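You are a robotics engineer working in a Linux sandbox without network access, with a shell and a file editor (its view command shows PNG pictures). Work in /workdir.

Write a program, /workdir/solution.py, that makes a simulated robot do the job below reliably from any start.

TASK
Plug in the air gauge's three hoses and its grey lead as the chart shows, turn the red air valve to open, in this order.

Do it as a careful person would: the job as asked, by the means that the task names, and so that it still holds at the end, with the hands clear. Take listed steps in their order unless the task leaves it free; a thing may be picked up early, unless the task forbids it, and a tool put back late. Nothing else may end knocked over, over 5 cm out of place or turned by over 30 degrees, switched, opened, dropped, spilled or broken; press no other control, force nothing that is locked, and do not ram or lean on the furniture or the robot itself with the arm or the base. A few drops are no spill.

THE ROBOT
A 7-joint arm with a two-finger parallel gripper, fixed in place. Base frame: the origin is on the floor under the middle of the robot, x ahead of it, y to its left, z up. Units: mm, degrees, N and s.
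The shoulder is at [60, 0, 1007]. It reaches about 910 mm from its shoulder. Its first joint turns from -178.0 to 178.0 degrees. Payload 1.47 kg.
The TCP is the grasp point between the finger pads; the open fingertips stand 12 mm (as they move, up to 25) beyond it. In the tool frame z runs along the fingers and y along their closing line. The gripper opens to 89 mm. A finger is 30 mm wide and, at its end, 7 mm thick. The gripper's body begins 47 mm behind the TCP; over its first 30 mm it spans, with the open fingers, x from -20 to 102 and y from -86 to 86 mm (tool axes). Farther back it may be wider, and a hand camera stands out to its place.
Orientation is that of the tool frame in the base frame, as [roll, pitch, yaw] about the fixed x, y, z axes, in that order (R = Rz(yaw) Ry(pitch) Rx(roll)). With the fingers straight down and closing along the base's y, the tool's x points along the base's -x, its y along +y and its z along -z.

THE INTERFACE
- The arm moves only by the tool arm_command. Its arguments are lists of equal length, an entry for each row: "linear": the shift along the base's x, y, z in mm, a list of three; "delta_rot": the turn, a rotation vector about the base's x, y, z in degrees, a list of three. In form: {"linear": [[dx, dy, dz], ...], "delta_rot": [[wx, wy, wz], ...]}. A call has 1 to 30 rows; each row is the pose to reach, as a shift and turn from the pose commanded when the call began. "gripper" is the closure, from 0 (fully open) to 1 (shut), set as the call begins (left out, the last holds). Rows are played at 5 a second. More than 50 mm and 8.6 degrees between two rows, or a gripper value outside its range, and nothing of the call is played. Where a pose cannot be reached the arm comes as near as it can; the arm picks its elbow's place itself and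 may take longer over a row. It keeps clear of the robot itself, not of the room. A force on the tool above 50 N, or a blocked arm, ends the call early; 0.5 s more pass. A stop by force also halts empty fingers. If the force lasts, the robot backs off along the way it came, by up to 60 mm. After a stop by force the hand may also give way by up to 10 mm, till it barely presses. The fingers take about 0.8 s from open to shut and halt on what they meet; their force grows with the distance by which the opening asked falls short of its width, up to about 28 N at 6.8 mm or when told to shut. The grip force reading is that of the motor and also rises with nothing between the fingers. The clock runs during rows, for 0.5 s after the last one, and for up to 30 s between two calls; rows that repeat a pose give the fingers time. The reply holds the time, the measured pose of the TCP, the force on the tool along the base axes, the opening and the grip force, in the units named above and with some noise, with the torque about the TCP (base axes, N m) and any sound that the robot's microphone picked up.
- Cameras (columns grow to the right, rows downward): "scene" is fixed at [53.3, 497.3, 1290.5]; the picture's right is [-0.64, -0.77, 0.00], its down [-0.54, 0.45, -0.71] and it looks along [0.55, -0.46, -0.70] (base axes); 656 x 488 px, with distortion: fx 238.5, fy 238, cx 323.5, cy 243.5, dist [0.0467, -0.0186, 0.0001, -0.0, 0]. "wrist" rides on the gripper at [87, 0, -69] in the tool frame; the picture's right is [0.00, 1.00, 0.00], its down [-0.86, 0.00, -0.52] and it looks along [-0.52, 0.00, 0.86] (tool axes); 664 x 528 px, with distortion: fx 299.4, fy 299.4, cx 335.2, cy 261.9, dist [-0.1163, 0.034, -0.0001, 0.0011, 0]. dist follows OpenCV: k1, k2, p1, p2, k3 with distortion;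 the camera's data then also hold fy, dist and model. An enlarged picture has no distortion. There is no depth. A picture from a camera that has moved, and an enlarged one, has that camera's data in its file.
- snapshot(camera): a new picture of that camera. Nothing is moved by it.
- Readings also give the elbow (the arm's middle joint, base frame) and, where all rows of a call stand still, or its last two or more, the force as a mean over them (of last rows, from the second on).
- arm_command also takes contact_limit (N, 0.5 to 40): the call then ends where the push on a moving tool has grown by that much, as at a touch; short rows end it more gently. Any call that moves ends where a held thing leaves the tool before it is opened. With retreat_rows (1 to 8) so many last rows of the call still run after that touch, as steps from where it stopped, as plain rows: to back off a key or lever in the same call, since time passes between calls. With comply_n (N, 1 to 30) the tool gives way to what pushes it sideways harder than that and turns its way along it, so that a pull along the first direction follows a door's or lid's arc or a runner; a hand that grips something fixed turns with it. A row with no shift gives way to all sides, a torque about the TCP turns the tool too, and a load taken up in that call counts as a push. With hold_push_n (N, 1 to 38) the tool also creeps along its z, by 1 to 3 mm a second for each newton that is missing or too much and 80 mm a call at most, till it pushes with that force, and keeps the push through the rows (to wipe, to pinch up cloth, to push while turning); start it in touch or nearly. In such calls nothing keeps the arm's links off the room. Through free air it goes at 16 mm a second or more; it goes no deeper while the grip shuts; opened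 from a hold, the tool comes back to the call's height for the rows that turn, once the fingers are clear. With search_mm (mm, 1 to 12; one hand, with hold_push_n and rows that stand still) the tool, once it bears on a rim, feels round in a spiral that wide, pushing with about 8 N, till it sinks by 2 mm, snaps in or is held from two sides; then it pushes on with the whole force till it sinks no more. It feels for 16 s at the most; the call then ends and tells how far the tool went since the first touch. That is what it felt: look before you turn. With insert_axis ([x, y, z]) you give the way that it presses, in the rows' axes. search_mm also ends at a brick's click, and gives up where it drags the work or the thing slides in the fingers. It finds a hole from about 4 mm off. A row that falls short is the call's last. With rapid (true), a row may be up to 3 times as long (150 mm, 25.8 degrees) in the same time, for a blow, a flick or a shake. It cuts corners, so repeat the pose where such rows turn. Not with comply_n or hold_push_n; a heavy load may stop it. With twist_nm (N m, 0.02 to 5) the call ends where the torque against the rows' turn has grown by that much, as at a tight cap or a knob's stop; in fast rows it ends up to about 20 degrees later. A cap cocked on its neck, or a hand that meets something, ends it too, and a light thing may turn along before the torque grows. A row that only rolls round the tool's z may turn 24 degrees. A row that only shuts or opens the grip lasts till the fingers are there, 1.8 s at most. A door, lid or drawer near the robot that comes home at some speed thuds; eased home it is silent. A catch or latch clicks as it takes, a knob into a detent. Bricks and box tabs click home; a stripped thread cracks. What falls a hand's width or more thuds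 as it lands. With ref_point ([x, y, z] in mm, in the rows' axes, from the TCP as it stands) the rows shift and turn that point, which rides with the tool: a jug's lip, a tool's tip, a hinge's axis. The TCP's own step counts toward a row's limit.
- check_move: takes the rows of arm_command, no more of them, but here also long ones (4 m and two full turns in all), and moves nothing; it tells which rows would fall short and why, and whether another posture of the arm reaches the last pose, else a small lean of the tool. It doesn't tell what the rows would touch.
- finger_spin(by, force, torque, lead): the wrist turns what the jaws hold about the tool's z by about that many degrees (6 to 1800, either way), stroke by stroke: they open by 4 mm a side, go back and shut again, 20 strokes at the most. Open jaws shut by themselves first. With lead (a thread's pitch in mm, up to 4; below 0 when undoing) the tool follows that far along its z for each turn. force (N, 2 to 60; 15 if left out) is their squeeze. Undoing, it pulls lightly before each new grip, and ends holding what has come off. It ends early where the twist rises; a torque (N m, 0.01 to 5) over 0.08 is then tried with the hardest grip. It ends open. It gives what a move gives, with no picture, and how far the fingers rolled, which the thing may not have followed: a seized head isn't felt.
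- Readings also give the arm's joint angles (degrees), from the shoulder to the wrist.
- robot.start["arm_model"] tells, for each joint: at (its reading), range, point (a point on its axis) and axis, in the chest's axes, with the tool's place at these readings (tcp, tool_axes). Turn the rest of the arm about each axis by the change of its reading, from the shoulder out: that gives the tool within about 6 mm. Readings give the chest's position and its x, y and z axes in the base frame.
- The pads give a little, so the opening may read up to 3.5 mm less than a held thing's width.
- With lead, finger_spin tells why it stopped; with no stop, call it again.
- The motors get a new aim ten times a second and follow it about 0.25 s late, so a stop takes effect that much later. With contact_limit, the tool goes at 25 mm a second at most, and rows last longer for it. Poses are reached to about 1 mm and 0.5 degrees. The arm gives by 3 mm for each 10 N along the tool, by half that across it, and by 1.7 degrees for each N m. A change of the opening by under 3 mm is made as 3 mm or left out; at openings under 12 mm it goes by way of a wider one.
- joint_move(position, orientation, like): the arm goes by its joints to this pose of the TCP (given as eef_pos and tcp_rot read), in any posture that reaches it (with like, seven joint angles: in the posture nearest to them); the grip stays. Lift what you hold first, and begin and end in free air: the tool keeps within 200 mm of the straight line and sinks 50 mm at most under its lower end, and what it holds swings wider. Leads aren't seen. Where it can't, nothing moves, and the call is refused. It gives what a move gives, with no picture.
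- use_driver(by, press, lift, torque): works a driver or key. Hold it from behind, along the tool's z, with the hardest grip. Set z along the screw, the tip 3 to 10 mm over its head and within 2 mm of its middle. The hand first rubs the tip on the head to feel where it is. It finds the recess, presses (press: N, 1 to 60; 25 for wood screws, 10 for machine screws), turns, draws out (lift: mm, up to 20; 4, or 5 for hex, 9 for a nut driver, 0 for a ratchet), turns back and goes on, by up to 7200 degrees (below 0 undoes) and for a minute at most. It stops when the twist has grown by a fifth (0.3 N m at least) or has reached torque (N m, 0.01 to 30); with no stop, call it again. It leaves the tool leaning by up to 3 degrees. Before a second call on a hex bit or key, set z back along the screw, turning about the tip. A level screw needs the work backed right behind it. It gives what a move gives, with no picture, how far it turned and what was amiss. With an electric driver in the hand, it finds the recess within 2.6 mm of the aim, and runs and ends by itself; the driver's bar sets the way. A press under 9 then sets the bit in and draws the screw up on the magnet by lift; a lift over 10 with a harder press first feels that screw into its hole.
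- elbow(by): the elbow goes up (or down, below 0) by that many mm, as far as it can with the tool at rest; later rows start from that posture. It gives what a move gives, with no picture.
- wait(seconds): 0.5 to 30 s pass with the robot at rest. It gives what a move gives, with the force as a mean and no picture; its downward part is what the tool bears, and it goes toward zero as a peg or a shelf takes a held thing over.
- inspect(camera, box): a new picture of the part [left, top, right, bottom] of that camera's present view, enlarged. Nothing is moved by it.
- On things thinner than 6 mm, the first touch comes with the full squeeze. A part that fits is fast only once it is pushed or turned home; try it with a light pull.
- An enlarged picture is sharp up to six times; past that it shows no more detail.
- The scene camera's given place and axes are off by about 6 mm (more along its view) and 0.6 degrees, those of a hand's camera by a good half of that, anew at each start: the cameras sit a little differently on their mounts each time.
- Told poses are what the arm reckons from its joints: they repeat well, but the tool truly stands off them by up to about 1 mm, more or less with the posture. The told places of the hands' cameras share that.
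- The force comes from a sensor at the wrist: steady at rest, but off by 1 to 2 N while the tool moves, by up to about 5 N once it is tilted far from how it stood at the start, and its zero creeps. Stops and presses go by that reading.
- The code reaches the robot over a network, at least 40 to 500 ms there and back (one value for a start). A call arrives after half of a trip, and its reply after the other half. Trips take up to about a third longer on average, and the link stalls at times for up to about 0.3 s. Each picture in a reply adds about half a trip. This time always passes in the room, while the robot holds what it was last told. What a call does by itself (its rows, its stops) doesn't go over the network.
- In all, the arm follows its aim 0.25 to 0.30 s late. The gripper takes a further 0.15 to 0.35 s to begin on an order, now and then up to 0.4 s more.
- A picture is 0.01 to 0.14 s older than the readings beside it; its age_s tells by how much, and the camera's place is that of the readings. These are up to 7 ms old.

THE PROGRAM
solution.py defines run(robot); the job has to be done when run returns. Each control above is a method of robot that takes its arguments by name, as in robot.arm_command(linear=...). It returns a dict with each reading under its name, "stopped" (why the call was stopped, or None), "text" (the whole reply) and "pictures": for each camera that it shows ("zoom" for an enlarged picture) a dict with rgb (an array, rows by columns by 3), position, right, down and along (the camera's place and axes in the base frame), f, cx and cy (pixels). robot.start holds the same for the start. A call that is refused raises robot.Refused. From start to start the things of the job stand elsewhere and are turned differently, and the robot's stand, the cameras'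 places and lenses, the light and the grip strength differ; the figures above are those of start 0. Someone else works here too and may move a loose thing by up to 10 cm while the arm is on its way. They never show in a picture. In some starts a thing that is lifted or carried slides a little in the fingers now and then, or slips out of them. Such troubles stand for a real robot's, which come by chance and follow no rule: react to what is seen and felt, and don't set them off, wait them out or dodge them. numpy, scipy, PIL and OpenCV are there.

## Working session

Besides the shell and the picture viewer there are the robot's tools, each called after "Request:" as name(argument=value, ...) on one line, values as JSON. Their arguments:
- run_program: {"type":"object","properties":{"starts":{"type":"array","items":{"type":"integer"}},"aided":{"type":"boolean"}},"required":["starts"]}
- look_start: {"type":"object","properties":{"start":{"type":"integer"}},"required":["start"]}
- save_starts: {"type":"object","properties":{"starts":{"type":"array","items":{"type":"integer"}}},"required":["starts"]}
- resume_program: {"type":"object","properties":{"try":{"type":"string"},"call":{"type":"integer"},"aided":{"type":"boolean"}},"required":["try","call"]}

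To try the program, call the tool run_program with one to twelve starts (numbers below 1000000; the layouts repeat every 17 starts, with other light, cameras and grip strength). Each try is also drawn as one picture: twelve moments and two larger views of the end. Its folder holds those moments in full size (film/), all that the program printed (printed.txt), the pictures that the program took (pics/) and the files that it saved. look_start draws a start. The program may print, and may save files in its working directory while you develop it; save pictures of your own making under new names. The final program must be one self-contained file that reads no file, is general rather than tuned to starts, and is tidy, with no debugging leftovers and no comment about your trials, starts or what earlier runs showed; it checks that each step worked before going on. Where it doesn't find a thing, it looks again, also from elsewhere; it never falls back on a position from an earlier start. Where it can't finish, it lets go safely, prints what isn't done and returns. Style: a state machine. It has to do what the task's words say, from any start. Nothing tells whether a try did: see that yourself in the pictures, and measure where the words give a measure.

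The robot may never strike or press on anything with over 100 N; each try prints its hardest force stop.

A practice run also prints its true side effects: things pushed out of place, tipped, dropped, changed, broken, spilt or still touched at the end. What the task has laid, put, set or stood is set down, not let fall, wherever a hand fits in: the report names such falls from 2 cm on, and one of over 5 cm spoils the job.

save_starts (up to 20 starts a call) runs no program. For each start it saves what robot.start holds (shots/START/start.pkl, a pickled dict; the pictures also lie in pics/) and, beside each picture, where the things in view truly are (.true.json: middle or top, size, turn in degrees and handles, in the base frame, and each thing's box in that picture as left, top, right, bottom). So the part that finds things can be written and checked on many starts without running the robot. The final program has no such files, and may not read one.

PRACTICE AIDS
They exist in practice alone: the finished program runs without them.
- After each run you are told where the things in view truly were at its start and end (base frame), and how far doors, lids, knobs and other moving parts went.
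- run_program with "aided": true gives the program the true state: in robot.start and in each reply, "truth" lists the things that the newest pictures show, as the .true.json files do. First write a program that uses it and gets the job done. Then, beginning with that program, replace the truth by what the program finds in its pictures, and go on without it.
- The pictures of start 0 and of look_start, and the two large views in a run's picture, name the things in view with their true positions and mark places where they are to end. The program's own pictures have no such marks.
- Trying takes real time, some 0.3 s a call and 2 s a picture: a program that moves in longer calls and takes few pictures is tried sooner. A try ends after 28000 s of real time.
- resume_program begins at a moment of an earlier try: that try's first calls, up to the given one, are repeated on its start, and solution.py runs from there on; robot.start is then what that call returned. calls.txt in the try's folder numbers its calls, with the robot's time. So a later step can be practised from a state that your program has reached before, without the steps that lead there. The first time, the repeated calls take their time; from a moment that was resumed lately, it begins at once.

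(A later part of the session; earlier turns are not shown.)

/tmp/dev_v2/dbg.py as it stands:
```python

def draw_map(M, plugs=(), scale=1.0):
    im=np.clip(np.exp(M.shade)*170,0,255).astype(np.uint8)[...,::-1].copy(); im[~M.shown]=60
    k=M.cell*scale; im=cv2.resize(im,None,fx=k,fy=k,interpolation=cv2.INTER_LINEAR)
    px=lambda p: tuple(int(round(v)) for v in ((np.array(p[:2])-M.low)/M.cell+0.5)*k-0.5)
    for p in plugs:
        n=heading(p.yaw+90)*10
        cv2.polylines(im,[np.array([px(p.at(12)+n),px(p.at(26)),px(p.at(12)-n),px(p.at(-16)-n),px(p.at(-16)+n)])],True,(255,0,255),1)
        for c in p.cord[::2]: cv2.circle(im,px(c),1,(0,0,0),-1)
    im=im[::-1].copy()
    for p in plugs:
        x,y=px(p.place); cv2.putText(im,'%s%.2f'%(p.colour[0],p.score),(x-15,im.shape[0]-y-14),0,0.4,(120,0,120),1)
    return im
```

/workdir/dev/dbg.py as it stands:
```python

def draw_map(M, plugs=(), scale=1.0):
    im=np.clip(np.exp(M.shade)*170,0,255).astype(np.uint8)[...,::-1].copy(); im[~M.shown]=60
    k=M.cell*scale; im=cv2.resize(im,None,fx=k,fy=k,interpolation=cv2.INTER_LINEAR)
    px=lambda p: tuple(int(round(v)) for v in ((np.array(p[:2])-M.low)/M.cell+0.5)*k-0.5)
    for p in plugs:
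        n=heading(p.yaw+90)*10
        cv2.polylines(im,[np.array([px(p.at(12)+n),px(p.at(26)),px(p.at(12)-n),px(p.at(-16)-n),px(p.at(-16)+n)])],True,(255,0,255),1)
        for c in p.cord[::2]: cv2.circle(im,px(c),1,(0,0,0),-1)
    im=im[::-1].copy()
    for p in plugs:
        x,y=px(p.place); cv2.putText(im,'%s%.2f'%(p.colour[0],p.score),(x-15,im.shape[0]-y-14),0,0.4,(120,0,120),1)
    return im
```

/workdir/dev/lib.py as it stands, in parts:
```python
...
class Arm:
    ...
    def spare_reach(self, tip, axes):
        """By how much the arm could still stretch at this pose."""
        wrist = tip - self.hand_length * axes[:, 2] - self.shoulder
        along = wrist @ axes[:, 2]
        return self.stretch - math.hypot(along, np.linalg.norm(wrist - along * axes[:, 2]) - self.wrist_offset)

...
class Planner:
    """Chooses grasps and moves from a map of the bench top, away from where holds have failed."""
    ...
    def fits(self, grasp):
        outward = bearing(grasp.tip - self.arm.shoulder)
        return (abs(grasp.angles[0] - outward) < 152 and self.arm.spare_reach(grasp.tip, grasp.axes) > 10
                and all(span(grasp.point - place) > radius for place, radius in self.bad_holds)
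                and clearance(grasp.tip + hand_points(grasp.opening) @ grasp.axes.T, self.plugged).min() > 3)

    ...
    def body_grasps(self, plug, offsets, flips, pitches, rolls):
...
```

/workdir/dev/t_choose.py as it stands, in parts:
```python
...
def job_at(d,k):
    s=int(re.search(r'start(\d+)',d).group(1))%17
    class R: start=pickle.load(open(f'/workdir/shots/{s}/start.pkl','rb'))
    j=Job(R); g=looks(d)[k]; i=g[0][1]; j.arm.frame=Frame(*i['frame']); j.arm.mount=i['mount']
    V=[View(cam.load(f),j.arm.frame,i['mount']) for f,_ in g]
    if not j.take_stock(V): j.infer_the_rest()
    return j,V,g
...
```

Request:
run_program(starts=[112,113,114,115,116,124,126,141,120,123,125,128])

```text
start 112: the program ran to its end; ended at 973 s after 587 calls; force stops 0; side effects: none; picture: runs/034_start112/film.png
truly, at the start (base frame, mm): blue hose middle [214.0, 365.0, 745.0]; blue hose plug middle [-19.0, 390.0, 747.0], turned 86.0 degrees; blue hose plug middle [446.0, 336.0, 747.0], turned 84.0 degrees; red hose middle [99.0, 462.0, 743.0]; red hose plug middle [-134.0, 435.0, 747.0], turned 96.0 degrees; red hose plug middle [331.0, 487.0, 747.0], turned 96.0 degrees; yellow hose middle [487.0, 380.0, 744.0]; yellow hose plug middle [271.0, 460.0, 747.0], turned 60.0 degrees; yellow hose plug middle [717.0, 342.0, 747.0], turned 85.0 degrees; grey lead middle [367.0, 387.0, 743.0]; grey lead plug middle [140.0, 337.0, 747.0], turned 98.0 degrees; grey lead plug middle [595.0, 439.0, 747.0], turned 102.0 degrees; red air valve middle [24.0, 612.0, 825.0], turned to 0.0 degrees (shut 0.0, open 90.0)
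truly, at the end (base frame, mm): blue hose middle [125.0, 386.0, 761.0]; blue hose plug middle [25.0, 503.0, 780.0], turned 0.0 degrees; blue hose plug middle [218.0, 503.0, 780.0], turned -180.0 degrees; red hose middle [192.0, 385.0, 765.0]; red hose plug middle [125.0, 503.0, 780.0], turned 0.0 degrees; red hose plug middle [273.0, 503.0, 780.0], turned 180.0 degrees; yellow hose middle [418.0, 381.0, 760.0]; yellow hose plug middle [383.0, 503.0, 780.0], turned -1.0 degrees; yellow hose plug middle [475.0, 503.0, 780.0], turned -180.0 degrees; grey lead middle [450.0, 395.0, 759.0]; grey lead plug middle [328.0, 503.0, 780.0], turned 0.0 degrees; grey lead plug middle [575.0, 503.0, 780.0], turned 180.0 degrees; red air valve middle [26.0, 612.0, 825.0], turned to 90.0 degrees (shut 0.0, open 90.0)
truly, parts that move: red air valve turns from 0 (shut) to 90 (open) degrees: 0 at the start, 0 to 90 on the way, 90 at the end
all is plugged in and the air is on

start 113: the program ran to its end; ended at 774 s after 473 calls; force stops 0; side effects: none; picture: runs/034_start113/film.png
truly, at the start (base frame, mm): blue hose middle [489.0, -8.0, 743.0]; blue hose plug middle [495.0, 226.0, 747.0], turned -1.0 degrees; blue hose plug middle [484.0, -242.0, 747.0], turned -1.0 degrees; red hose middle [462.0, -189.0, 743.0]; red hose plug middle [469.0, 45.0, 747.0], turned -2.0 degrees; red hose plug middle [455.0, -423.0, 747.0], turned -2.0 degrees; yellow hose middle [356.0, -470.0, 743.0]; yellow hose plug middle [337.0, -237.0, 747.0], turned 5.0 degrees; yellow hose plug middle [375.0, -703.0, 747.0], turned 5.0 degrees; grey lead middle [432.0, -411.0, 743.0]; grey lead plug middle [417.0, -178.0, 747.0], turned 4.0 degrees; grey lead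 plug middle [446.0, -645.0, 747.0], turned 4.0 degrees; red air valve middle [612.0, 26.0, 825.0], turned to 0.0 degrees (shut 0.0, open 90.0)
truly, at the end (base frame, mm): blue hose middle [387.0, -69.0, 760.0]; blue hose plug middle [503.0, 25.0, 780.0], turned -90.0 degrees; blue hose plug middle [503.0, -167.0, 780.0], turned 90.0 degrees; red hose middle [384.0, -149.0, 760.0]; red hose plug middle [503.0, -74.0, 780.0], turned -91.0 degrees; red hose plug middle [503.0, -222.0, 780.0], turned 90.0 degrees; yellow hose middle [380.0, -368.0, 763.0]; yellow hose plug middle [503.0, -332.0, 780.0], turned -90.0 degrees; yellow hose plug middle [503.0, -425.0, 780.0], turned 90.0 degrees; grey lead middle [394.0, -399.0, 758.0]; grey lead plug middle [503.0, -277.0, 780.0], turned -90.0 degrees; grey lead plug middle [503.0, -525.0, 780.0], turned 91.0 degrees; red air valve middle [612.0, 24.0, 825.0], turned to 90.0 degrees (shut 0.0, open 90.0)
truly, parts that move: red air valve turns from 0 (shut) to 90 (open) degrees: 0 at the start, 0 to 90 on the way, 90 at the end
all is plugged in and the air is on

start 114: the program ran to its end; ended at 1021 s after 614 calls; force stops 0; side effects: none; picture: runs/034_start114/film.png
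truly, at the start (base frame, mm): blue hose middle [253.0, 416.0, 746.0]; blue hose plug middle [21.0, 446.0, 747.0], turned 88.0 degrees; blue hose plug middle [479.0, 357.0, 747.0], turned 76.0 degrees; red hose middle [110.0, 476.0, 743.0]; red hose plug middle [-123.0, 501.0, 747.0], turned 84.0 degrees; red hose plug middle [343.0, 450.0, 747.0], turned 84.0 degrees; yellow hose middle [589.0, 353.0, 743.0]; yellow hose plug middle [358.0, 318.0, 747.0], turned 99.0 degrees; yellow hose plug middle [821.0, 388.0, 747.0], turned 99.0 degrees; grey lead middle [408.0, 407.0, 743.0]; grey lead plug middle [177.0, 414.0, 747.0], turned 80.0 degrees; grey lead plug middle [640.0, 399.0, 747.0], turned 80.0 degrees; red air valve middle [74.0, 612.0, 825.0], turned to 0.0 degrees (shut 0.0, open 90.0); connection chart middle [336.0, 811.0, 918.0], turned -17.0 degrees
truly, at the end (base frame, mm): blue hose middle [170.0, 386.0, 760.0]; blue hose plug middle [268.0, 503.0, 780.0], turned -180.0 degrees; red hose middle [250.0, 384.0, 760.0]; red hose plug middle [323.0, 503.0, 780.0], turned -180.0 degrees; yellow hose middle [505.0, 393.0, 760.0]; yellow hose plug middle [433.0, 503.0, 780.0], turned 0.0 degrees; yellow hose plug middle [525.0, 503.0, 780.0], turned -180.0 degrees; grey lead middle [502.0, 392.0, 762.0]; grey lead plug middle [378.0, 502.0, 780.0], turned 2.0 degrees; grey lead plug middle [625.0, 503.0, 780.0], turned 179.0 degrees; red air valve middle [76.0, 612.0, 825.0], turned to 90.0 degrees (shut 0.0, open 90.0)
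truly, parts that move: red air valve turns from 0 (shut) to 90 (open) degrees: 0 at the start, 0 to 90 on the way, 90 at the end
shift: the fingers came down on something
shift: the fingers shut on nothing
all is plugged in and the air is on

start 115: the program ran to its end; ended at 967 s after 597 calls; force stops 0; side effects: none; picture: runs/034_start115/film.png
truly, at the start (base frame, mm): blue hose middle [86.0, 450.0, 743.0]; blue hose plug middle [-148.0, 469.0, 747.0], turned 85.0 degrees; blue hose plug middle [319.0, 431.0, 747.0], turned 85.0 degrees; red hose middle [207.0, 527.0, 743.0]; red hose plug middle [-27.0, 528.0, 747.0], turned 90.0 degrees; red hose plug middle [440.0, 529.0, 747.0], turned 91.0 degrees; yellow hose middle [503.0, 497.0, 744.0]; yellow hose plug middle [277.0, 553.0, 748.0], turned 72.0 degrees; yellow hose plug middle [733.0, 451.0, 747.0], turned 79.0 degrees; grey lead middle [389.0, 402.0, 743.0]; grey lead plug middle [162.0, 346.0, 747.0], turned 104.0 degrees; grey lead plug middle [617.0, 458.0, 747.0], turned 104.0 degrees; red air valve middle [24.0, 662.0, 825.0], turned to 0.0 degrees (shut 0.0, open 90.0)
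truly, at the end (base frame, mm): blue hose middle [119.0, 437.0, 760.0]; blue hose plug middle [25.0, 553.0, 780.0], turned -1.0 degrees; blue hose plug middle [218.0, 553.0, 780.0], turned 180.0 degrees; red hose middle [197.0, 435.0, 759.0]; red hose plug middle [125.0, 553.0, 780.0], turned -1.0 degrees; red hose plug middle [273.0, 553.0, 780.0], turned -180.0 degrees; yellow hose middle [449.0, 441.0, 761.0]; yellow hose plug middle [383.0, 553.0, 780.0], turned 0.0 degrees; yellow hose plug middle [475.0, 553.0, 780.0], turned -180.0 degrees; grey lead middle [450.0, 442.0, 760.0]; grey lead plug middle [328.0, 552.0, 780.0], turned -1.0 degrees; grey lead plug middle [575.0, 553.0, 780.0], turned -180.0 degrees; red air valve middle [26.0, 662.0, 825.0], turned to 90.0 degrees (shut 0.0, open 90.0)
truly, parts that move: red air valve turns from 0 (shut) to 90 (open) degrees: 0 at the start, 0 to 90 on the way, 90 at the end
draw_back: the pin does not go into the socket
all is plugged in and the air is on

start 116: the program ran to its end; ended at 826 s after 522 calls; force stops 0; side effects: none; picture: runs/034_start116/film.png
truly, at the start (base frame, mm): blue hose middle [186.0, 395.0, 744.0]; blue hose plug middle [-46.0, 415.0, 747.0], turned 85.0 degrees; blue hose plug middle [416.0, 355.0, 748.0], turned 71.0 degrees; red hose middle [269.0, 436.0, 743.0]; red hose plug middle [35.0, 427.0, 747.0], turned 92.0 degrees; red hose plug middle [503.0, 445.0, 747.0], turned 92.0 degrees; yellow hose middle [461.0, 304.0, 743.0]; yellow hose plug middle [228.0, 288.0, 747.0], turned 94.0 degrees; yellow hose plug middle [695.0, 319.0, 747.0], turned 94.0 degrees; grey lead middle [440.0, 376.0, 743.0]; grey lead plug middle [207.0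, 388.0, 747.0], turned 86.0 degrees; grey lead plug middle [674.0, 361.0, 747.0], turned 87.0 degrees; red air valve middle [74.0, 612.0, 825.0], turned to 0.0 degrees (shut 0.0, open 90.0)
truly, at the end (base frame, mm): blue hose middle [168.0, 387.0, 761.0]; blue hose plug middle [75.0, 503.0, 780.0], turned 0.0 degrees; blue hose plug middle [267.0, 503.0, 780.0], turned 180.0 degrees; red hose middle [248.0, 385.0, 759.0]; red hose plug middle [175.0, 503.0, 780.0], turned 1.0 degrees; red hose plug middle [323.0, 503.0, 780.0], turned -180.0 degrees; yellow hose middle [468.0, 381.0, 761.0]; yellow hose plug middle [432.0, 503.0, 780.0], turned -1.0 degrees; yellow hose plug middle [525.0, 503.0, 780.0], turned 180.0 degrees; grey lead middle [500.0, 395.0, 759.0]; grey lead plug middle [378.0, 503.0, 780.0], turned 0.0 degrees; grey lead plug middle [625.0, 503.0, 780.0], turned 180.0 degrees; red air valve middle [76.0, 612.0, 825.0], turned to 90.0 degrees (shut 0.0, open 90.0)
truly, parts that move: red air valve turns from 0 (shut) to 90 (open) degrees: 0 at the start, 0 to 90 on the way, 90 at the end
shift: the fingers came down on something
all is plugged in and the air is on

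start 124: the program ran to its end; ended at 968 s after 601 calls; force stops 0; side effects: none; picture: runs/034_start124/film.png
truly, at the start (base frame, mm): blue hose middle [355.0, 249.0, 743.0]; blue hose plug middle [168.0, 390.0, 747.0], turned 52.0 degrees; blue hose plug middle [547.0, 114.0, 747.0], turned 53.0 degrees; red hose middle [410.0, 340.0, 743.0]; red hose plug middle [234.0, 494.0, 747.0], turned 49.0 degrees; red hose plug middle [585.0, 185.0, 747.0], turned 49.0 degrees; yellow hose middle [557.0, 81.0, 743.0]; yellow hose plug middle [432.0, 279.0, 747.0], turned 32.0 degrees; yellow hose plug middle [682.0, -117.0, 747.0], turned 32.0 degrees; grey lead middle [644.0, 34.0, 743.0]; grey lead plug middle [495.0, 214.0, 747.0], turned 40.0 degrees; grey lead plug middle [794.0, -146.0, 747.0], turned 40.0 degrees; red air valve middle [485.0, 522.0, 825.0], turned to 0.0 degrees (shut 0.0, open 90.0)
truly, at the end (base frame, mm): blue hose middle [393.0, 296.0, 760.0]; blue hose plug middle [409.0, 444.0, 780.0], turned -45.0 degrees; blue hose plug middle [545.0, 308.0, 780.0], turned 135.0 degrees; red hose middle [447.0, 239.0, 758.0]; red hose plug middle [479.0, 373.0, 780.0], turned -46.0 degrees; red hose plug middle [584.0, 269.0, 780.0], turned 135.0 degrees; yellow hose middle [689.0, 79.0, 811.0]; yellow hose plug middle [661.0, 191.0, 780.0], turned -45.0 degrees; yellow hose plug middle [727.0, 126.0, 780.0], turned -44.0 degrees; grey lead middle [633.0, 68.0, 759.0]; grey lead plug middle [623.0, 230.0, 780.0], turned -45.0 degrees; grey lead plug middle [798.0, 55.0, 780.0], turned 135.0 degrees; red air valve middle [486.0, 520.0, 825.0], turned to 90.0 degrees (shut 0.0, open 90.0)
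truly, parts that move: red air valve turns from 0 (shut) to 90 (open) degrees: 0 at the start, 0 to 90 on the way, 90 at the end
all is plugged in and the air is on

start 126: the program ran to its end; ended at 699 s after 452 calls; force stops 0; side effects: none; picture: runs/034_start126/film.png
truly, at the start (base frame, mm): blue hose middle [432.0, 176.0, 743.0]; blue hose plug middle [265.0, 340.0, 747.0], turned 46.0 degrees; blue hose plug middle [599.0, 12.0, 747.0], turned 46.0 degrees; red hose middle [429.0, 314.0, 743.0]; red hose plug middle [268.0, 484.0, 747.0], turned 43.0 degrees; red hose plug middle [589.0, 143.0, 747.0], turned 43.0 degrees; yellow hose middle [605.0, -77.0, 743.0]; yellow hose plug middle [428.0, 76.0, 747.0], turned 49.0 degrees; yellow hose plug middle [782.0, -230.0, 747.0], turned 49.0 degrees; grey lead middle [671.0, 61.0, 743.0]; grey lead plug middle [466.0, 172.0, 747.0], turned 61.0 degrees; grey lead plug middle [877.0, -51.0, 747.0], turned 61.0 degrees; red air valve middle [450.0, 486.0, 825.0], turned to 0.0 degrees (shut 0.0, open 90.0)
truly, at the end (base frame, mm): blue hose middle [358.0, 260.0, 760.0]; blue hose plug middle [373.0, 409.0, 780.0], turned -45.0 degrees; blue hose plug middle [510.0, 272.0, 780.0], turned 135.0 degrees; red hose middle [411.0, 205.0, 759.0]; red hose plug middle [444.0, 338.0, 780.0], turned -45.0 degrees; red hose plug middle [548.0, 234.0, 780.0], turned 135.0 degrees; yellow hose middle [565.0, 45.0, 760.0]; yellow hose plug middle [626.0, 156.0, 780.0], turned -45.0 degrees; yellow hose plug middle [692.0, 90.0, 780.0], turned 135.0 degrees; grey lead middle [598.0, 32.0, 759.0]; grey lead plug middle [587.0, 195.0, 780.0], turned -45.0 degrees; grey lead plug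 middle [762.0, 20.0, 780.0], turned 135.0 degrees; red air valve middle [451.0, 485.0, 825.0], turned to 90.0 degrees (shut 0.0, open 90.0)
truly, parts that move: red air valve turns from 0 (shut) to 90 (open) degrees: 0 at the start, 0 to 90 on the way, 90 at the end
all is plugged in and the air is on

start 141: the program ran to its end; ended at 1035 s after 593 calls; force stops 0; side effects: none; picture: runs/034_start141/film.png
truly, at the start (base frame, mm): blue hose middle [355.0, 249.0, 743.0]; blue hose plug middle [168.0, 390.0, 747.0], turned 52.0 degrees; blue hose plug middle [547.0, 114.0, 747.0], turned 53.0 degrees; red hose middle [410.0, 340.0, 743.0]; red hose plug middle [234.0, 494.0, 747.0], turned 49.0 degrees; red hose plug middle [585.0, 185.0, 747.0], turned 49.0 degrees; yellow hose middle [557.0, 81.0, 743.0]; yellow hose plug middle [432.0, 279.0, 747.0], turned 32.0 degrees; yellow hose plug middle [682.0, -117.0, 747.0], turned 32.0 degrees; grey lead middle [644.0, 34.0, 743.0]; grey lead plug middle [495.0, 214.0, 747.0], turned 40.0 degrees; grey lead plug middle [794.0, -146.0, 747.0], turned 40.0 degrees; red air valve middle [485.0, 522.0, 825.0], turned to 0.0 degrees (shut 0.0, open 90.0)
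truly, at the end (base frame, mm): blue hose middle [393.0, 295.0, 760.0]; blue hose plug middle [409.0, 444.0, 780.0], turned -45.0 degrees; blue hose plug middle [545.0, 308.0, 780.0], turned 135.0 degrees; red hose middle [448.0, 238.0, 758.0]; red hose plug middle [479.0, 373.0, 780.0], turned -44.0 degrees; red hose plug middle [584.0, 269.0, 780.0], turned 135.0 degrees; yellow hose middle [609.0, 77.0, 765.0]; yellow hose plug middle [661.0, 191.0, 780.0], turned -46.0 degrees; yellow hose plug middle [727.0, 126.0, 780.0], turned 136.0 degrees; grey lead middle [632.0, 67.0, 758.0]; grey lead plug middle [622.0, 229.0, 780.0], turned -45.0 degrees; grey lead plug middle [797.0, 55.0, 780.0], turned 135.0 degrees; red air valve middle [486.0, 520.0, 825.0], turned to 90.0 degrees (shut 0.0, open 90.0)
truly, parts that move: red air valve turns from 0 (shut) to 90 (open) degrees: 0 at the start, 0 to 90 on the way, 90 at the end
take_aim: the plug sits badly in the fingers
all is plugged in and the air is on

start 120: the program ran to its end; ended at 767 s after 450 calls; force stops 0; side effects: none; picture: runs/034_start120/film.png
truly, at the start (base frame, mm): blue hose middle [370.0, -171.0, 743.0]; blue hose plug middle [359.0, 63.0, 747.0], turned 3.0 degrees; blue hose plug middle [381.0, -405.0, 747.0], turned 3.0 degrees; red hose middle [424.0, -129.0, 743.0]; red hose plug middle [397.0, 104.0, 747.0], turned 6.0 degrees; red hose plug middle [449.0, -362.0, 747.0], turned 6.0 degrees; yellow hose middle [319.0, -400.0, 743.0]; yellow hose plug middle [309.0, -166.0, 747.0], turned 2.0 degrees; grey lead middle [443.0, -470.0, 745.0]; grey lead plug middle [460.0, -238.0, 748.0], turned -12.0 degrees; red air valve middle [612.0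, 26.0, 825.0], turned to 0.0 degrees (shut 0.0, open 90.0)
truly, at the end (base frame, mm): blue hose middle [387.0, -68.0, 761.0]; blue hose plug middle [503.0, 25.0, 780.0], turned -91.0 degrees; blue hose plug middle [503.0, -167.0, 780.0], turned 90.0 degrees; red hose middle [385.0, -147.0, 759.0]; red hose plug middle [503.0, -75.0, 780.0], turned -90.0 degrees; red hose plug middle [503.0, -222.0, 780.0], turned 90.0 degrees; yellow hose middle [381.0, -369.0, 761.0]; yellow hose plug middle [503.0, -332.0, 780.0], turned -90.0 degrees; yellow hose plug middle [503.0, -425.0, 780.0], turned 90.0 degrees; grey lead middle [395.0, -399.0, 759.0]; grey lead plug middle [502.0, -277.0, 780.0], turned -90.0 degrees; grey lead plug middle [503.0, -525.0, 780.0], turned 90.0 degrees; red air valve middle [612.0, 24.0, 825.0], turned to 90.0 degrees (shut 0.0, open 90.0)
truly, parts that move: red air valve turns from 0 (shut) to 90 (open) degrees: 0 at the start, 0 to 90 on the way, 90 at the end
all is plugged in and the air is on

start 123: the program ran to its end; ended at 839 s after 481 calls; force stops 0; side effects: none; picture: runs/034_start123/film.png
truly, at the start (base frame, mm): blue hose middle [98.0, 338.0, 743.0]; blue hose plug middle [-134.0, 308.0, 747.0], turned 97.0 degrees; blue hose plug middle [330.0, 368.0, 747.0], turned 97.0 degrees; red hose middle [220.0, 450.0, 743.0]; red hose plug middle [-14.0, 455.0, 747.0], turned 89.0 degrees; red hose plug middle [454.0, 444.0, 747.0], turned 89.0 degrees; yellow hose middle [386.0, 392.0, 743.0]; yellow hose plug middle [153.0, 399.0, 747.0], turned 84.0 degrees; yellow hose plug middle [618.0, 385.0, 747.0], turned 83.0 degrees; grey lead middle [495.0, 389.0, 745.0]; grey lead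 plug middle [280.0, 470.0, 748.0], turned 58.0 degrees; grey lead plug middle [726.0, 367.0, 747.0], turned 92.0 degrees; red air valve middle [24.0, 612.0, 825.0], turned to 0.0 degrees (shut 0.0, open 90.0)
truly, at the end (base frame, mm): blue hose middle [119.0, 387.0, 761.0]; blue hose plug middle [25.0, 503.0, 780.0], turned 0.0 degrees; blue hose plug middle [218.0, 503.0, 780.0], turned -180.0 degrees; red hose middle [197.0, 385.0, 759.0]; red hose plug middle [125.0, 503.0, 780.0], turned 0.0 degrees; red hose plug middle [273.0, 503.0, 780.0], turned -180.0 degrees; yellow hose middle [418.0, 381.0, 760.0]; yellow hose plug middle [383.0, 503.0, 780.0], turned -1.0 degrees; yellow hose plug middle [475.0, 503.0, 780.0], turned -180.0 degrees; grey lead middle [450.0, 393.0, 761.0]; grey lead plug middle [328.0, 503.0, 780.0], turned -1.0 degrees; grey lead plug middle [575.0, 503.0, 780.0], turned -180.0 degrees; red air valve middle [26.0, 612.0, 825.0], turned to 90.0 degrees (shut 0.0, open 90.0)
truly, parts that move: red air valve turns from 0 (shut) to 90 (open) degrees: 0 at the start, 0 to 90 on the way, 90 at the end
shift: the hold is out of reach
shift: the fingers came down on something
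all is plugged in and the air is on

start 125: the program ran to its end; ended at 782 s after 488 calls; force stops 0; side effects: none; picture: runs/034_start125/film.png
truly, at the start (base frame, mm): blue hose middle [216.0, 534.0, 743.0]; blue hose plug middle [-17.0, 531.0, 747.0], turned 89.0 degrees; blue hose plug middle [450.0, 552.0, 747.0], turned 97.0 degrees; red hose middle [78.0, 480.0, 743.0]; red hose plug middle [-156.0, 462.0, 747.0], turned 94.0 degrees; red hose plug middle [311.0, 497.0, 747.0], turned 94.0 degrees; yellow hose middle [533.0, 396.0, 743.0]; yellow hose plug middle [299.0, 386.0, 747.0], turned 92.0 degrees; yellow hose plug middle [767.0, 406.0, 747.0], turned 92.0 degrees; grey lead middle [452.0, 511.0, 743.0]; grey lead plug middle [223.0, 461.0, 747.0], turned 102.0 degrees; grey lead plug middle [681.0, 560.0, 747.0], turned 102.0 degrees; red air valve middle [24.0, 662.0, 825.0], turned to 0.0 degrees (shut 0.0, open 90.0)
truly, at the end (base frame, mm): blue hose middle [120.0, 437.0, 760.0]; blue hose plug middle [25.0, 553.0, 780.0], turned 0.0 degrees; blue hose plug middle [218.0, 553.0, 780.0], turned -180.0 degrees; red hose middle [198.0, 434.0, 760.0]; red hose plug middle [125.0, 553.0, 780.0], turned 0.0 degrees; red hose plug middle [273.0, 553.0, 780.0], turned -180.0 degrees; yellow hose middle [418.0, 431.0, 760.0]; yellow hose plug middle [383.0, 553.0, 780.0], turned 0.0 degrees; yellow hose plug middle [475.0, 553.0, 780.0], turned 180.0 degrees; grey lead middle [449.0, 445.0, 759.0]; grey lead plug middle [328.0, 553.0, 780.0], turned 0.0 degrees; grey lead plug middle [575.0, 552.0, 780.0], turned -180.0 degrees; red air valve middle [26.0, 662.0, 825.0], turned to 90.0 degrees (shut 0.0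, open 90.0)
truly, parts that move: red air valve turns from 0 (shut) to 90 (open) degrees: 0 at the start, 0 to 90 on the way, 90 at the end
all is plugged in and the air is on

start 128: the program ran to its end; ended at 678 s after 442 calls; force stops 0; side effects: none; picture: runs/034_start128/film.png
truly, at the start (base frame, mm): blue hose middle [235.0, 409.0, 743.0]; blue hose plug middle [2.0, 394.0, 747.0], turned 94.0 degrees; blue hose plug middle [469.0, 424.0, 747.0], turned 94.0 degrees; red hose middle [10.0, 538.0, 743.0]; red hose plug middle [-219.0, 587.0, 747.0], turned 78.0 degrees; red hose plug middle [239.0, 488.0, 747.0], turned 78.0 degrees; yellow hose middle [577.0, 481.0, 743.0]; yellow hose plug middle [349.0, 533.0, 747.0], turned 77.0 degrees; yellow hose plug middle [805.0, 428.0, 747.0], turned 77.0 degrees; grey lead middle [373.0, 469.0, 743.0]; grey lead plug middle [139.0, 482.0, 747.0], turned 87.0 degrees; grey lead plug middle [606.0, 456.0, 747.0], turned 87.0 degrees; red air valve middle [24.0, 662.0, 825.0], turned to 0.0 degrees (shut 0.0, open 90.0)
truly, at the end (base frame, mm): blue hose middle [119.0, 437.0, 760.0]; blue hose plug middle [25.0, 553.0, 780.0], turned 0.0 degrees; blue hose plug middle [218.0, 553.0, 780.0], turned -180.0 degrees; red hose middle [197.0, 435.0, 759.0]; red hose plug middle [125.0, 553.0, 780.0], turned 0.0 degrees; red hose plug middle [273.0, 553.0, 780.0], turned -180.0 degrees; yellow hose middle [410.0, 433.0, 760.0]; yellow hose plug middle [383.0, 553.0, 780.0], turned -1.0 degrees; yellow hose plug middle [475.0, 553.0, 780.0], turned 180.0 degrees; grey lead middle [450.0, 445.0, 759.0]; grey lead plug middle [328.0, 553.0, 780.0], turned 0.0 degrees; grey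 lead plug middle [575.0, 553.0, 780.0], turned -180.0 degrees; red air valve middle [26.0, 662.0, 825.0], turned to 90.0 degrees (shut 0.0, open 90.0)
truly, parts that move: red air valve turns from 0 (shut) to 90 (open) degrees: 0 at the start, 0 to 90 on the way, 90 at the end
all is plugged in and the air is on
```

```bash
cd /workdir; cp -r dev /tmp/dev_good_034; mkdir -p backup && cp dev/lib.py backup/lib_034.py; ls runs/034_start114/film; python3 - <<'E'
import cv2,glob,numpy as np
ims=[]
for s in (114,124):
    fs=sorted(glob.glob(f'runs/034_start{s}/pics/*wrist.png'),key=lambda f:int(f.split('/')[-1].split('_')[0]))[-3:]
    ims.append(np.hstack([cv2.imread(f)[:300] for f in fs]))
cv2.imwrite('/tmp/m.png',cv2.resize(np.vstack(ims),None,fx=.8,fy=.8,interpolation=cv2.INTER_AREA))
E
python3 dev/ins.py runs/034_start1{14,15,24,41} | sed 's/ | \[[^]]*\]//; s/ se\[.*//; s/ expect.*//' | cut -c1-150
```

```text
00_0s.png
01_39s.png
02_77s.png
03_121s.png
04_175s.png
05_251s.png
06_349s.png
07_483s.png
08_662s.png
09_775s.png
10_908s.png
11_1021s.png
runs/034_start114
  #38 shift OUT blue [-53 -69] 179 [179 9 0] move [-216 -80] 0.0
  #68 pick B yellow [283 -196] 188 [188 9 0] 0.68  in d4.8 e[0.9 -0.6] F-17.5>d14.6 snap
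  #117 shift KEY grey [92 -122] 189 arc 108.0 [3 0 0] move [12 -32] 0.0
  #142 shift AIR blue [194 -119] -7 [-7 9 0] move [-12 -32] 0.0
  #172 shift KEY grey [79 -147] 181 arc 120.0 [11 0 0] move [192 32] 0.0
  #199 shift OUT blue [-129 -143] 182 [182 9 0] move [-144 -16] 0.0
  #221 shift AIR blue [192 -135] 2 arc 48.0 [-0 0 0] move [12 48] 0.0
  #240 shift KEY grey [152 -118] 178 arc 60.0 [-5 0 0] move [96 -16] -20.0
  #261 pick KEY grey [253 -104] 160 [160 9 0] 0.65  in d5.0 e[0.1 -0.0] F-12.4>d13.8 snap
  #300 pick AIR blue [190 -136] 0 [0 9 0] 0.66  in d5.8 e[0.2 -0.6] F-16.9>d13.9 snap
  #341 pick A red [265 -64] -7 [-7 9 5] 0.67  in d7.5 e[-0.1 -0.4] F-17.4>d14.2 snap
  #382 pick ring IN red [-117 -41] 148 [148 9 0] 0.68  in d7.0 e[-0.4 -0.1] F-17.7>d13.8 snap
  #423 pick OUT blue [-129 -191] 162 [162 9 0] 0.69  in d7.5 e[-0.5 0.1] F-16.6>d13.4 snap
  #466 shift bore IN yellow [751 -131] 0 arc 108.0 [3 8 0] move [-192 -32] 0.0
  #485 pick bore IN yellow [583 -158] 42 [42 9 0] 0.68  in d4.7 e[-0.2 -0.1] F-17.3>d14.9 snap
  #528 shift palm IN grey [674 -74] 21 arc 84.0 [19 0 0] move [-144 -48] 0.0
  #550 pick palm IN grey [538 -159] 43 [43 9 0] 0.63  in d4.6 e[-0.1 0.2] F-15.2>d14.6 snap
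runs/034_start115
  #33 shift ring IN red [-51 -37] 181 [1 9 0] move [-168 -16] 0.0
  #55 shift OUT blue [-172 -94] 175 [175 9 0] move [-96 -64] 0.0
  #77 shift B yellow [177 -29] 161 arc 120.0 [-20 0 0] move [180 -80] 0.0
  #96 shift ring IN red [-56 -54] 174 [-6 9 0] move [-156 0] 0.0
  #118 shift A red [252 -79] -5 arc 48.0 [-2 0 0] move [-12 0] -20.0
  #137 pick B yellow [220 -59] 173 [173 9 -5] 0.71  in d4.6 e[0.5 0.1] F-16.3>d14.4 snap
  #178 pick KEY grey [141 -217] 194 [194 9 0] 0.7  BACK | [7.1 -0.9 -3.0 10.2 0.1 -0.2] 0.69  BACK | [7.4 -0.8 -2.8 10.2 -0.0 -0.3] 0.69  BACK !!draw_
  #248 pick KEY grey [189 -170] 188 [188 9 0] 0.69  in d7.1 e[0.2 -1.0] F-14.2>d13.3 snap
  #286 pick AIR blue [194 -129] 6 [6 9 0] 0.7  in d6.5 e[0.5 0.6] F-17.3>d14.4 snap
  #326 pick A red [233 -101] -24 [-24 9 0] 0.7  in d7.6 e[-0.1 -0.2] F-17.1>d14.2 snap
  #367 pick ring IN red [-128 -75] 157 [157 9 0] 0.73  in d5.3 e[-0.2 0.2] F-16.9>d13.9 snap
  #410 pick OUT blue [-100 -194] 160 [160 9 0] 0.72  in d5.2 e[0.1 -0.2] F-17.1>d14.5 snap
  #452 shift bore IN yellow [708 -57] 28 arc 108.0 [25 0 0] move [-168 -64] 0.0
  #471 shift palm IN grey [670 -124] 18 [18 18 0] move [-96 -32] 20.0
  #492 pick bore IN yellow [484 -209] 50 [50 9 0] 0.69  in d7.2 e[0.1 -0.5] F-17.7>d13.7 snap
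  #537 pick palm IN grey [571 -159] 42 [42 9 0] 0.69  in d6.1 e[-0.7 -0.3] F-16.0>d14.0 snap
runs/034_start124
  #33 shift ring IN red [-159 -100] 184 [184 9 0] move [-60 48] 0.0
  #52 shift OUT blue [-131 -220] 187 [187 9 0] move [-144 64] 0.0
  #71 pick B yellow [32 -87] 149 [149 9 0] 0.71  in d4.7 e[0.2 0.1] F-16.6>d14.6 snap
  #114 shift bore IN yellow [531 -243] 28 arc 204.0 [141 0 0] move [-60 48] 20.0
  #144 haul bore IN yellow [233 -455] -107 arc 204.0 [106 0 0]
  #175 shift OUT blue [-123 -167] 179 [179 9 0] move [-144 16] 0.0
  #204 shift bore IN yellow [133 -121] 68 arc 24.0 [87 0 0] move [0 0] -40.0
  #228 pick bore IN yellow [165 -141] 83 [83 9 0] 0.7  in d4.6 e[0.2 -0.0] F-17.2>d14.5 snap
  #270 shift KEY grey [128 -79] 153 arc 72.0 [151 0 0] move [84 -48] 0.0
  #297 shift OUT blue [-194 -146] 181 [181 9 0] move [-84 0] 0.0
  #316 shift AIR blue [185 -141] 5 [5 9 0] move [12 32] 0.0
  #335 pick KEY grey [141 -145] 177 [177 9 0] 0.68  in d5.0 e[-0.0 -0.4] F-14.8>d14.4 snap
  #375 pick AIR blue [200 -107] 5 [5 9 0] 0.7  in d6.6 e[0.7 -0.1] F-17.9>d13.7 snap
  #416 pick A red [246 -73] -7 [-7 9 0] 0.71  in d7.3 e[-0.1 -0.1] F-17.3>d14.0 snap
  #458 pick ring IN red [-127 -71] 155 [155 9 0] 0.7  in d7.4 e[-0.6 -0.2] F-16.9>d13.7 snap
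  #499 pick OUT blue [-104 -183] 158 [158 9 0] 0.7  in d6.8 e[-0.2 0.4] F-16.6>d13.2 snap
  #541 pick palm IN grey [653 -162] 18 [19 9 0] 0.69  in d5.9 e[0.3 0.2] F-14.4>d15.4 snap
runs/034_start141
  #33 shift ring IN red [-158 -99] 183 [183 9 0] move [-60 48] 0.0
  #52 shift OUT blue [-131 -219] 187 [187 9 0] move [-144 64] 0.0
  #71 pick B yellow [42 -90] 146 [146 9 0] 0.72  in d7.2 e[-0.0 -0.4] F-16.5>d14.1 snap
  #112 shift bore IN yellow [537 -246] 25 arc 192.0 [-36 0 0] move [-60 48] 20.0
  #142 haul bore IN yellow [471 -440] -56 arc 204.0 [118 0 0]
  #165 shift OUT blue [-65 -168] 190 [190 9 0] move [-216 16] 0.0
  #188 shift bore IN yellow [236 -134] 37 arc 72.0 [32 0 0] move [0 0] -20.0
  #215 pick bore IN yellow [247 -167] 23 [23 9 0] 0.72  in d4.8 e[0.2 -0.4] F-18.0>d14.2 snap
  #259 shift KEY grey [147 -121] 182 arc 48.0 [-2 0 0] move [12 0] 20.0
  #281 pick KEY grey [163 -142] 200 [200 9 0] 0.69  !!take_aim the plug sits badly in the fin PUT move [48 16] 0.0
  #304 pick KEY grey [212 -126] 198 [198 9 0] 0.68  in d4.5 e[-0.1 -0.1] F-13.5>d13.2 snap
  #346 pick AIR blue [180 -102] 10 [10 9 0] 0.69  in d7.6 e[-0.0 0.1] F-16.7>d14.5 snap
  #389 shift A red [215 -79] -17 [-17 9 0] move [24 -64] 0.0
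  #410 pick A red [239 -145] -17 [-17 9 0] 0.72  in d7.5 e[0.4 -0.2] F-16.8>d14.1 snap
  #451 pick ring IN red [-127 -73] 155 [155 9 0] 0.72  in d7.3 e[-0.1 0.1] F-16.7>d14.0 snap
  #496 pick OUT blue [-101 -188] 158 [158 9 0] 0.71  in d7.2 e[-0.4 -0.6] F-17.1>d14.0 snap
  #536 pick palm IN grey [677 -155] 9 [9 9 0] 0.6  in d4.9 e[0.3 -0.6] F-14.2>d13.8 snap
```

View /tmp/m.png

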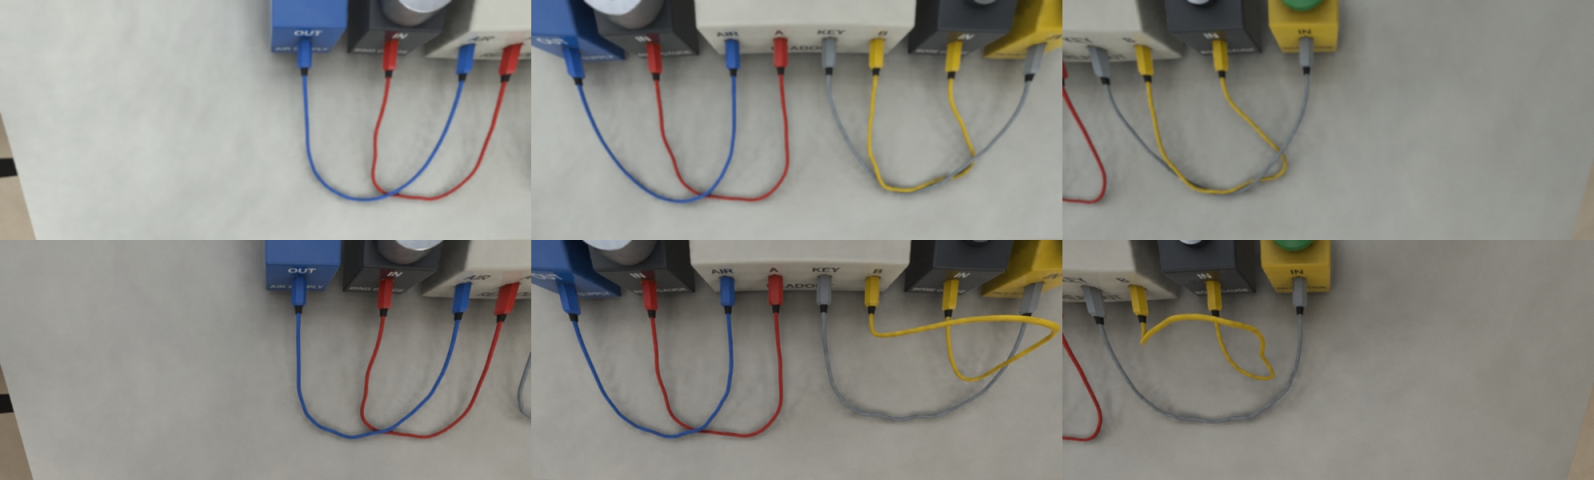

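```bash
cd /workdir && cat > /tmp/c.py <<'E'
import sys; sys.path.insert(0,'/workdir/dev')
from t_choose import *
ims=[]
for d in ('runs/034_start124','runs/034_start141','runs/028_start107'):
    for k in (2,3):
        j,V,g=job_at(d,k); ims.append(V[0].rgb[40:330,:,::-1] if 0 else cv2.resize(draw_map(j.bench,j.loose.values(),0.8)[:,200:],None,fx=.9,fy=.9))
    p=j.loose['bore gauge IN']; P=Planner(j.arm,j.bench,j.gaps)
    print(d,p.place,p.yaw,p.score,j.bench.edge,p.cord[:,1].min())
    for g in sorted(P.body_grasps(p,(-7,-10),(0,),(9,),(0,)),key=lambda g:g.cost)[:3]: print(round(g.clutter),g.angles,P.fits(g),j.arm.spare_reach(g.tip,g.axes))
cv2.imwrite('/tmp/m.png',np.vstack([np.hstack(ims[i:i+2]) for i in (0,2,4)]))
E
python3 /tmp/c.py; sed -n '/#186 /,/#206 /p' runs/034_start115/log.txt | sed 's/ J \[[^]]*\]//' | cut -c1-160
```

```text
runs/034_start124 [ 530.9875 -243.0125    7.35  ] 27.5 0.8453467 -261.25 -279.7694084439643
67 [27.5  9.   0. ] True 207.27182090126593
85 [27.5  9.   0. ] True 206.83153978851993
97 [27.5  9.   0. ] True 204.3033213939559
runs/034_start141 [ 536.66 -246.21    7.35] 25.333333333333343 0.850985 -261.25 -276.84133165562616
28 [25.33333333  9.          0.        ] True 205.35681870831735
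34 [25.33333333  9.          0.        ] True 204.82892192493512
44 [25.33333333  9.          0.        ] True 202.40238324909342
runs/028_start107 [ 553.91 -226.23    7.35] 29.666666666666657 0.89502335 -262.5 -266.0776287572974
132 [29.66666667  9.          0.        ] True 176.02989446421918
139 [29.66666667  9.          0.        ] True 176.38018557281487
173 [29.66666667  9.          0.        ] True 176.38018557281487
```

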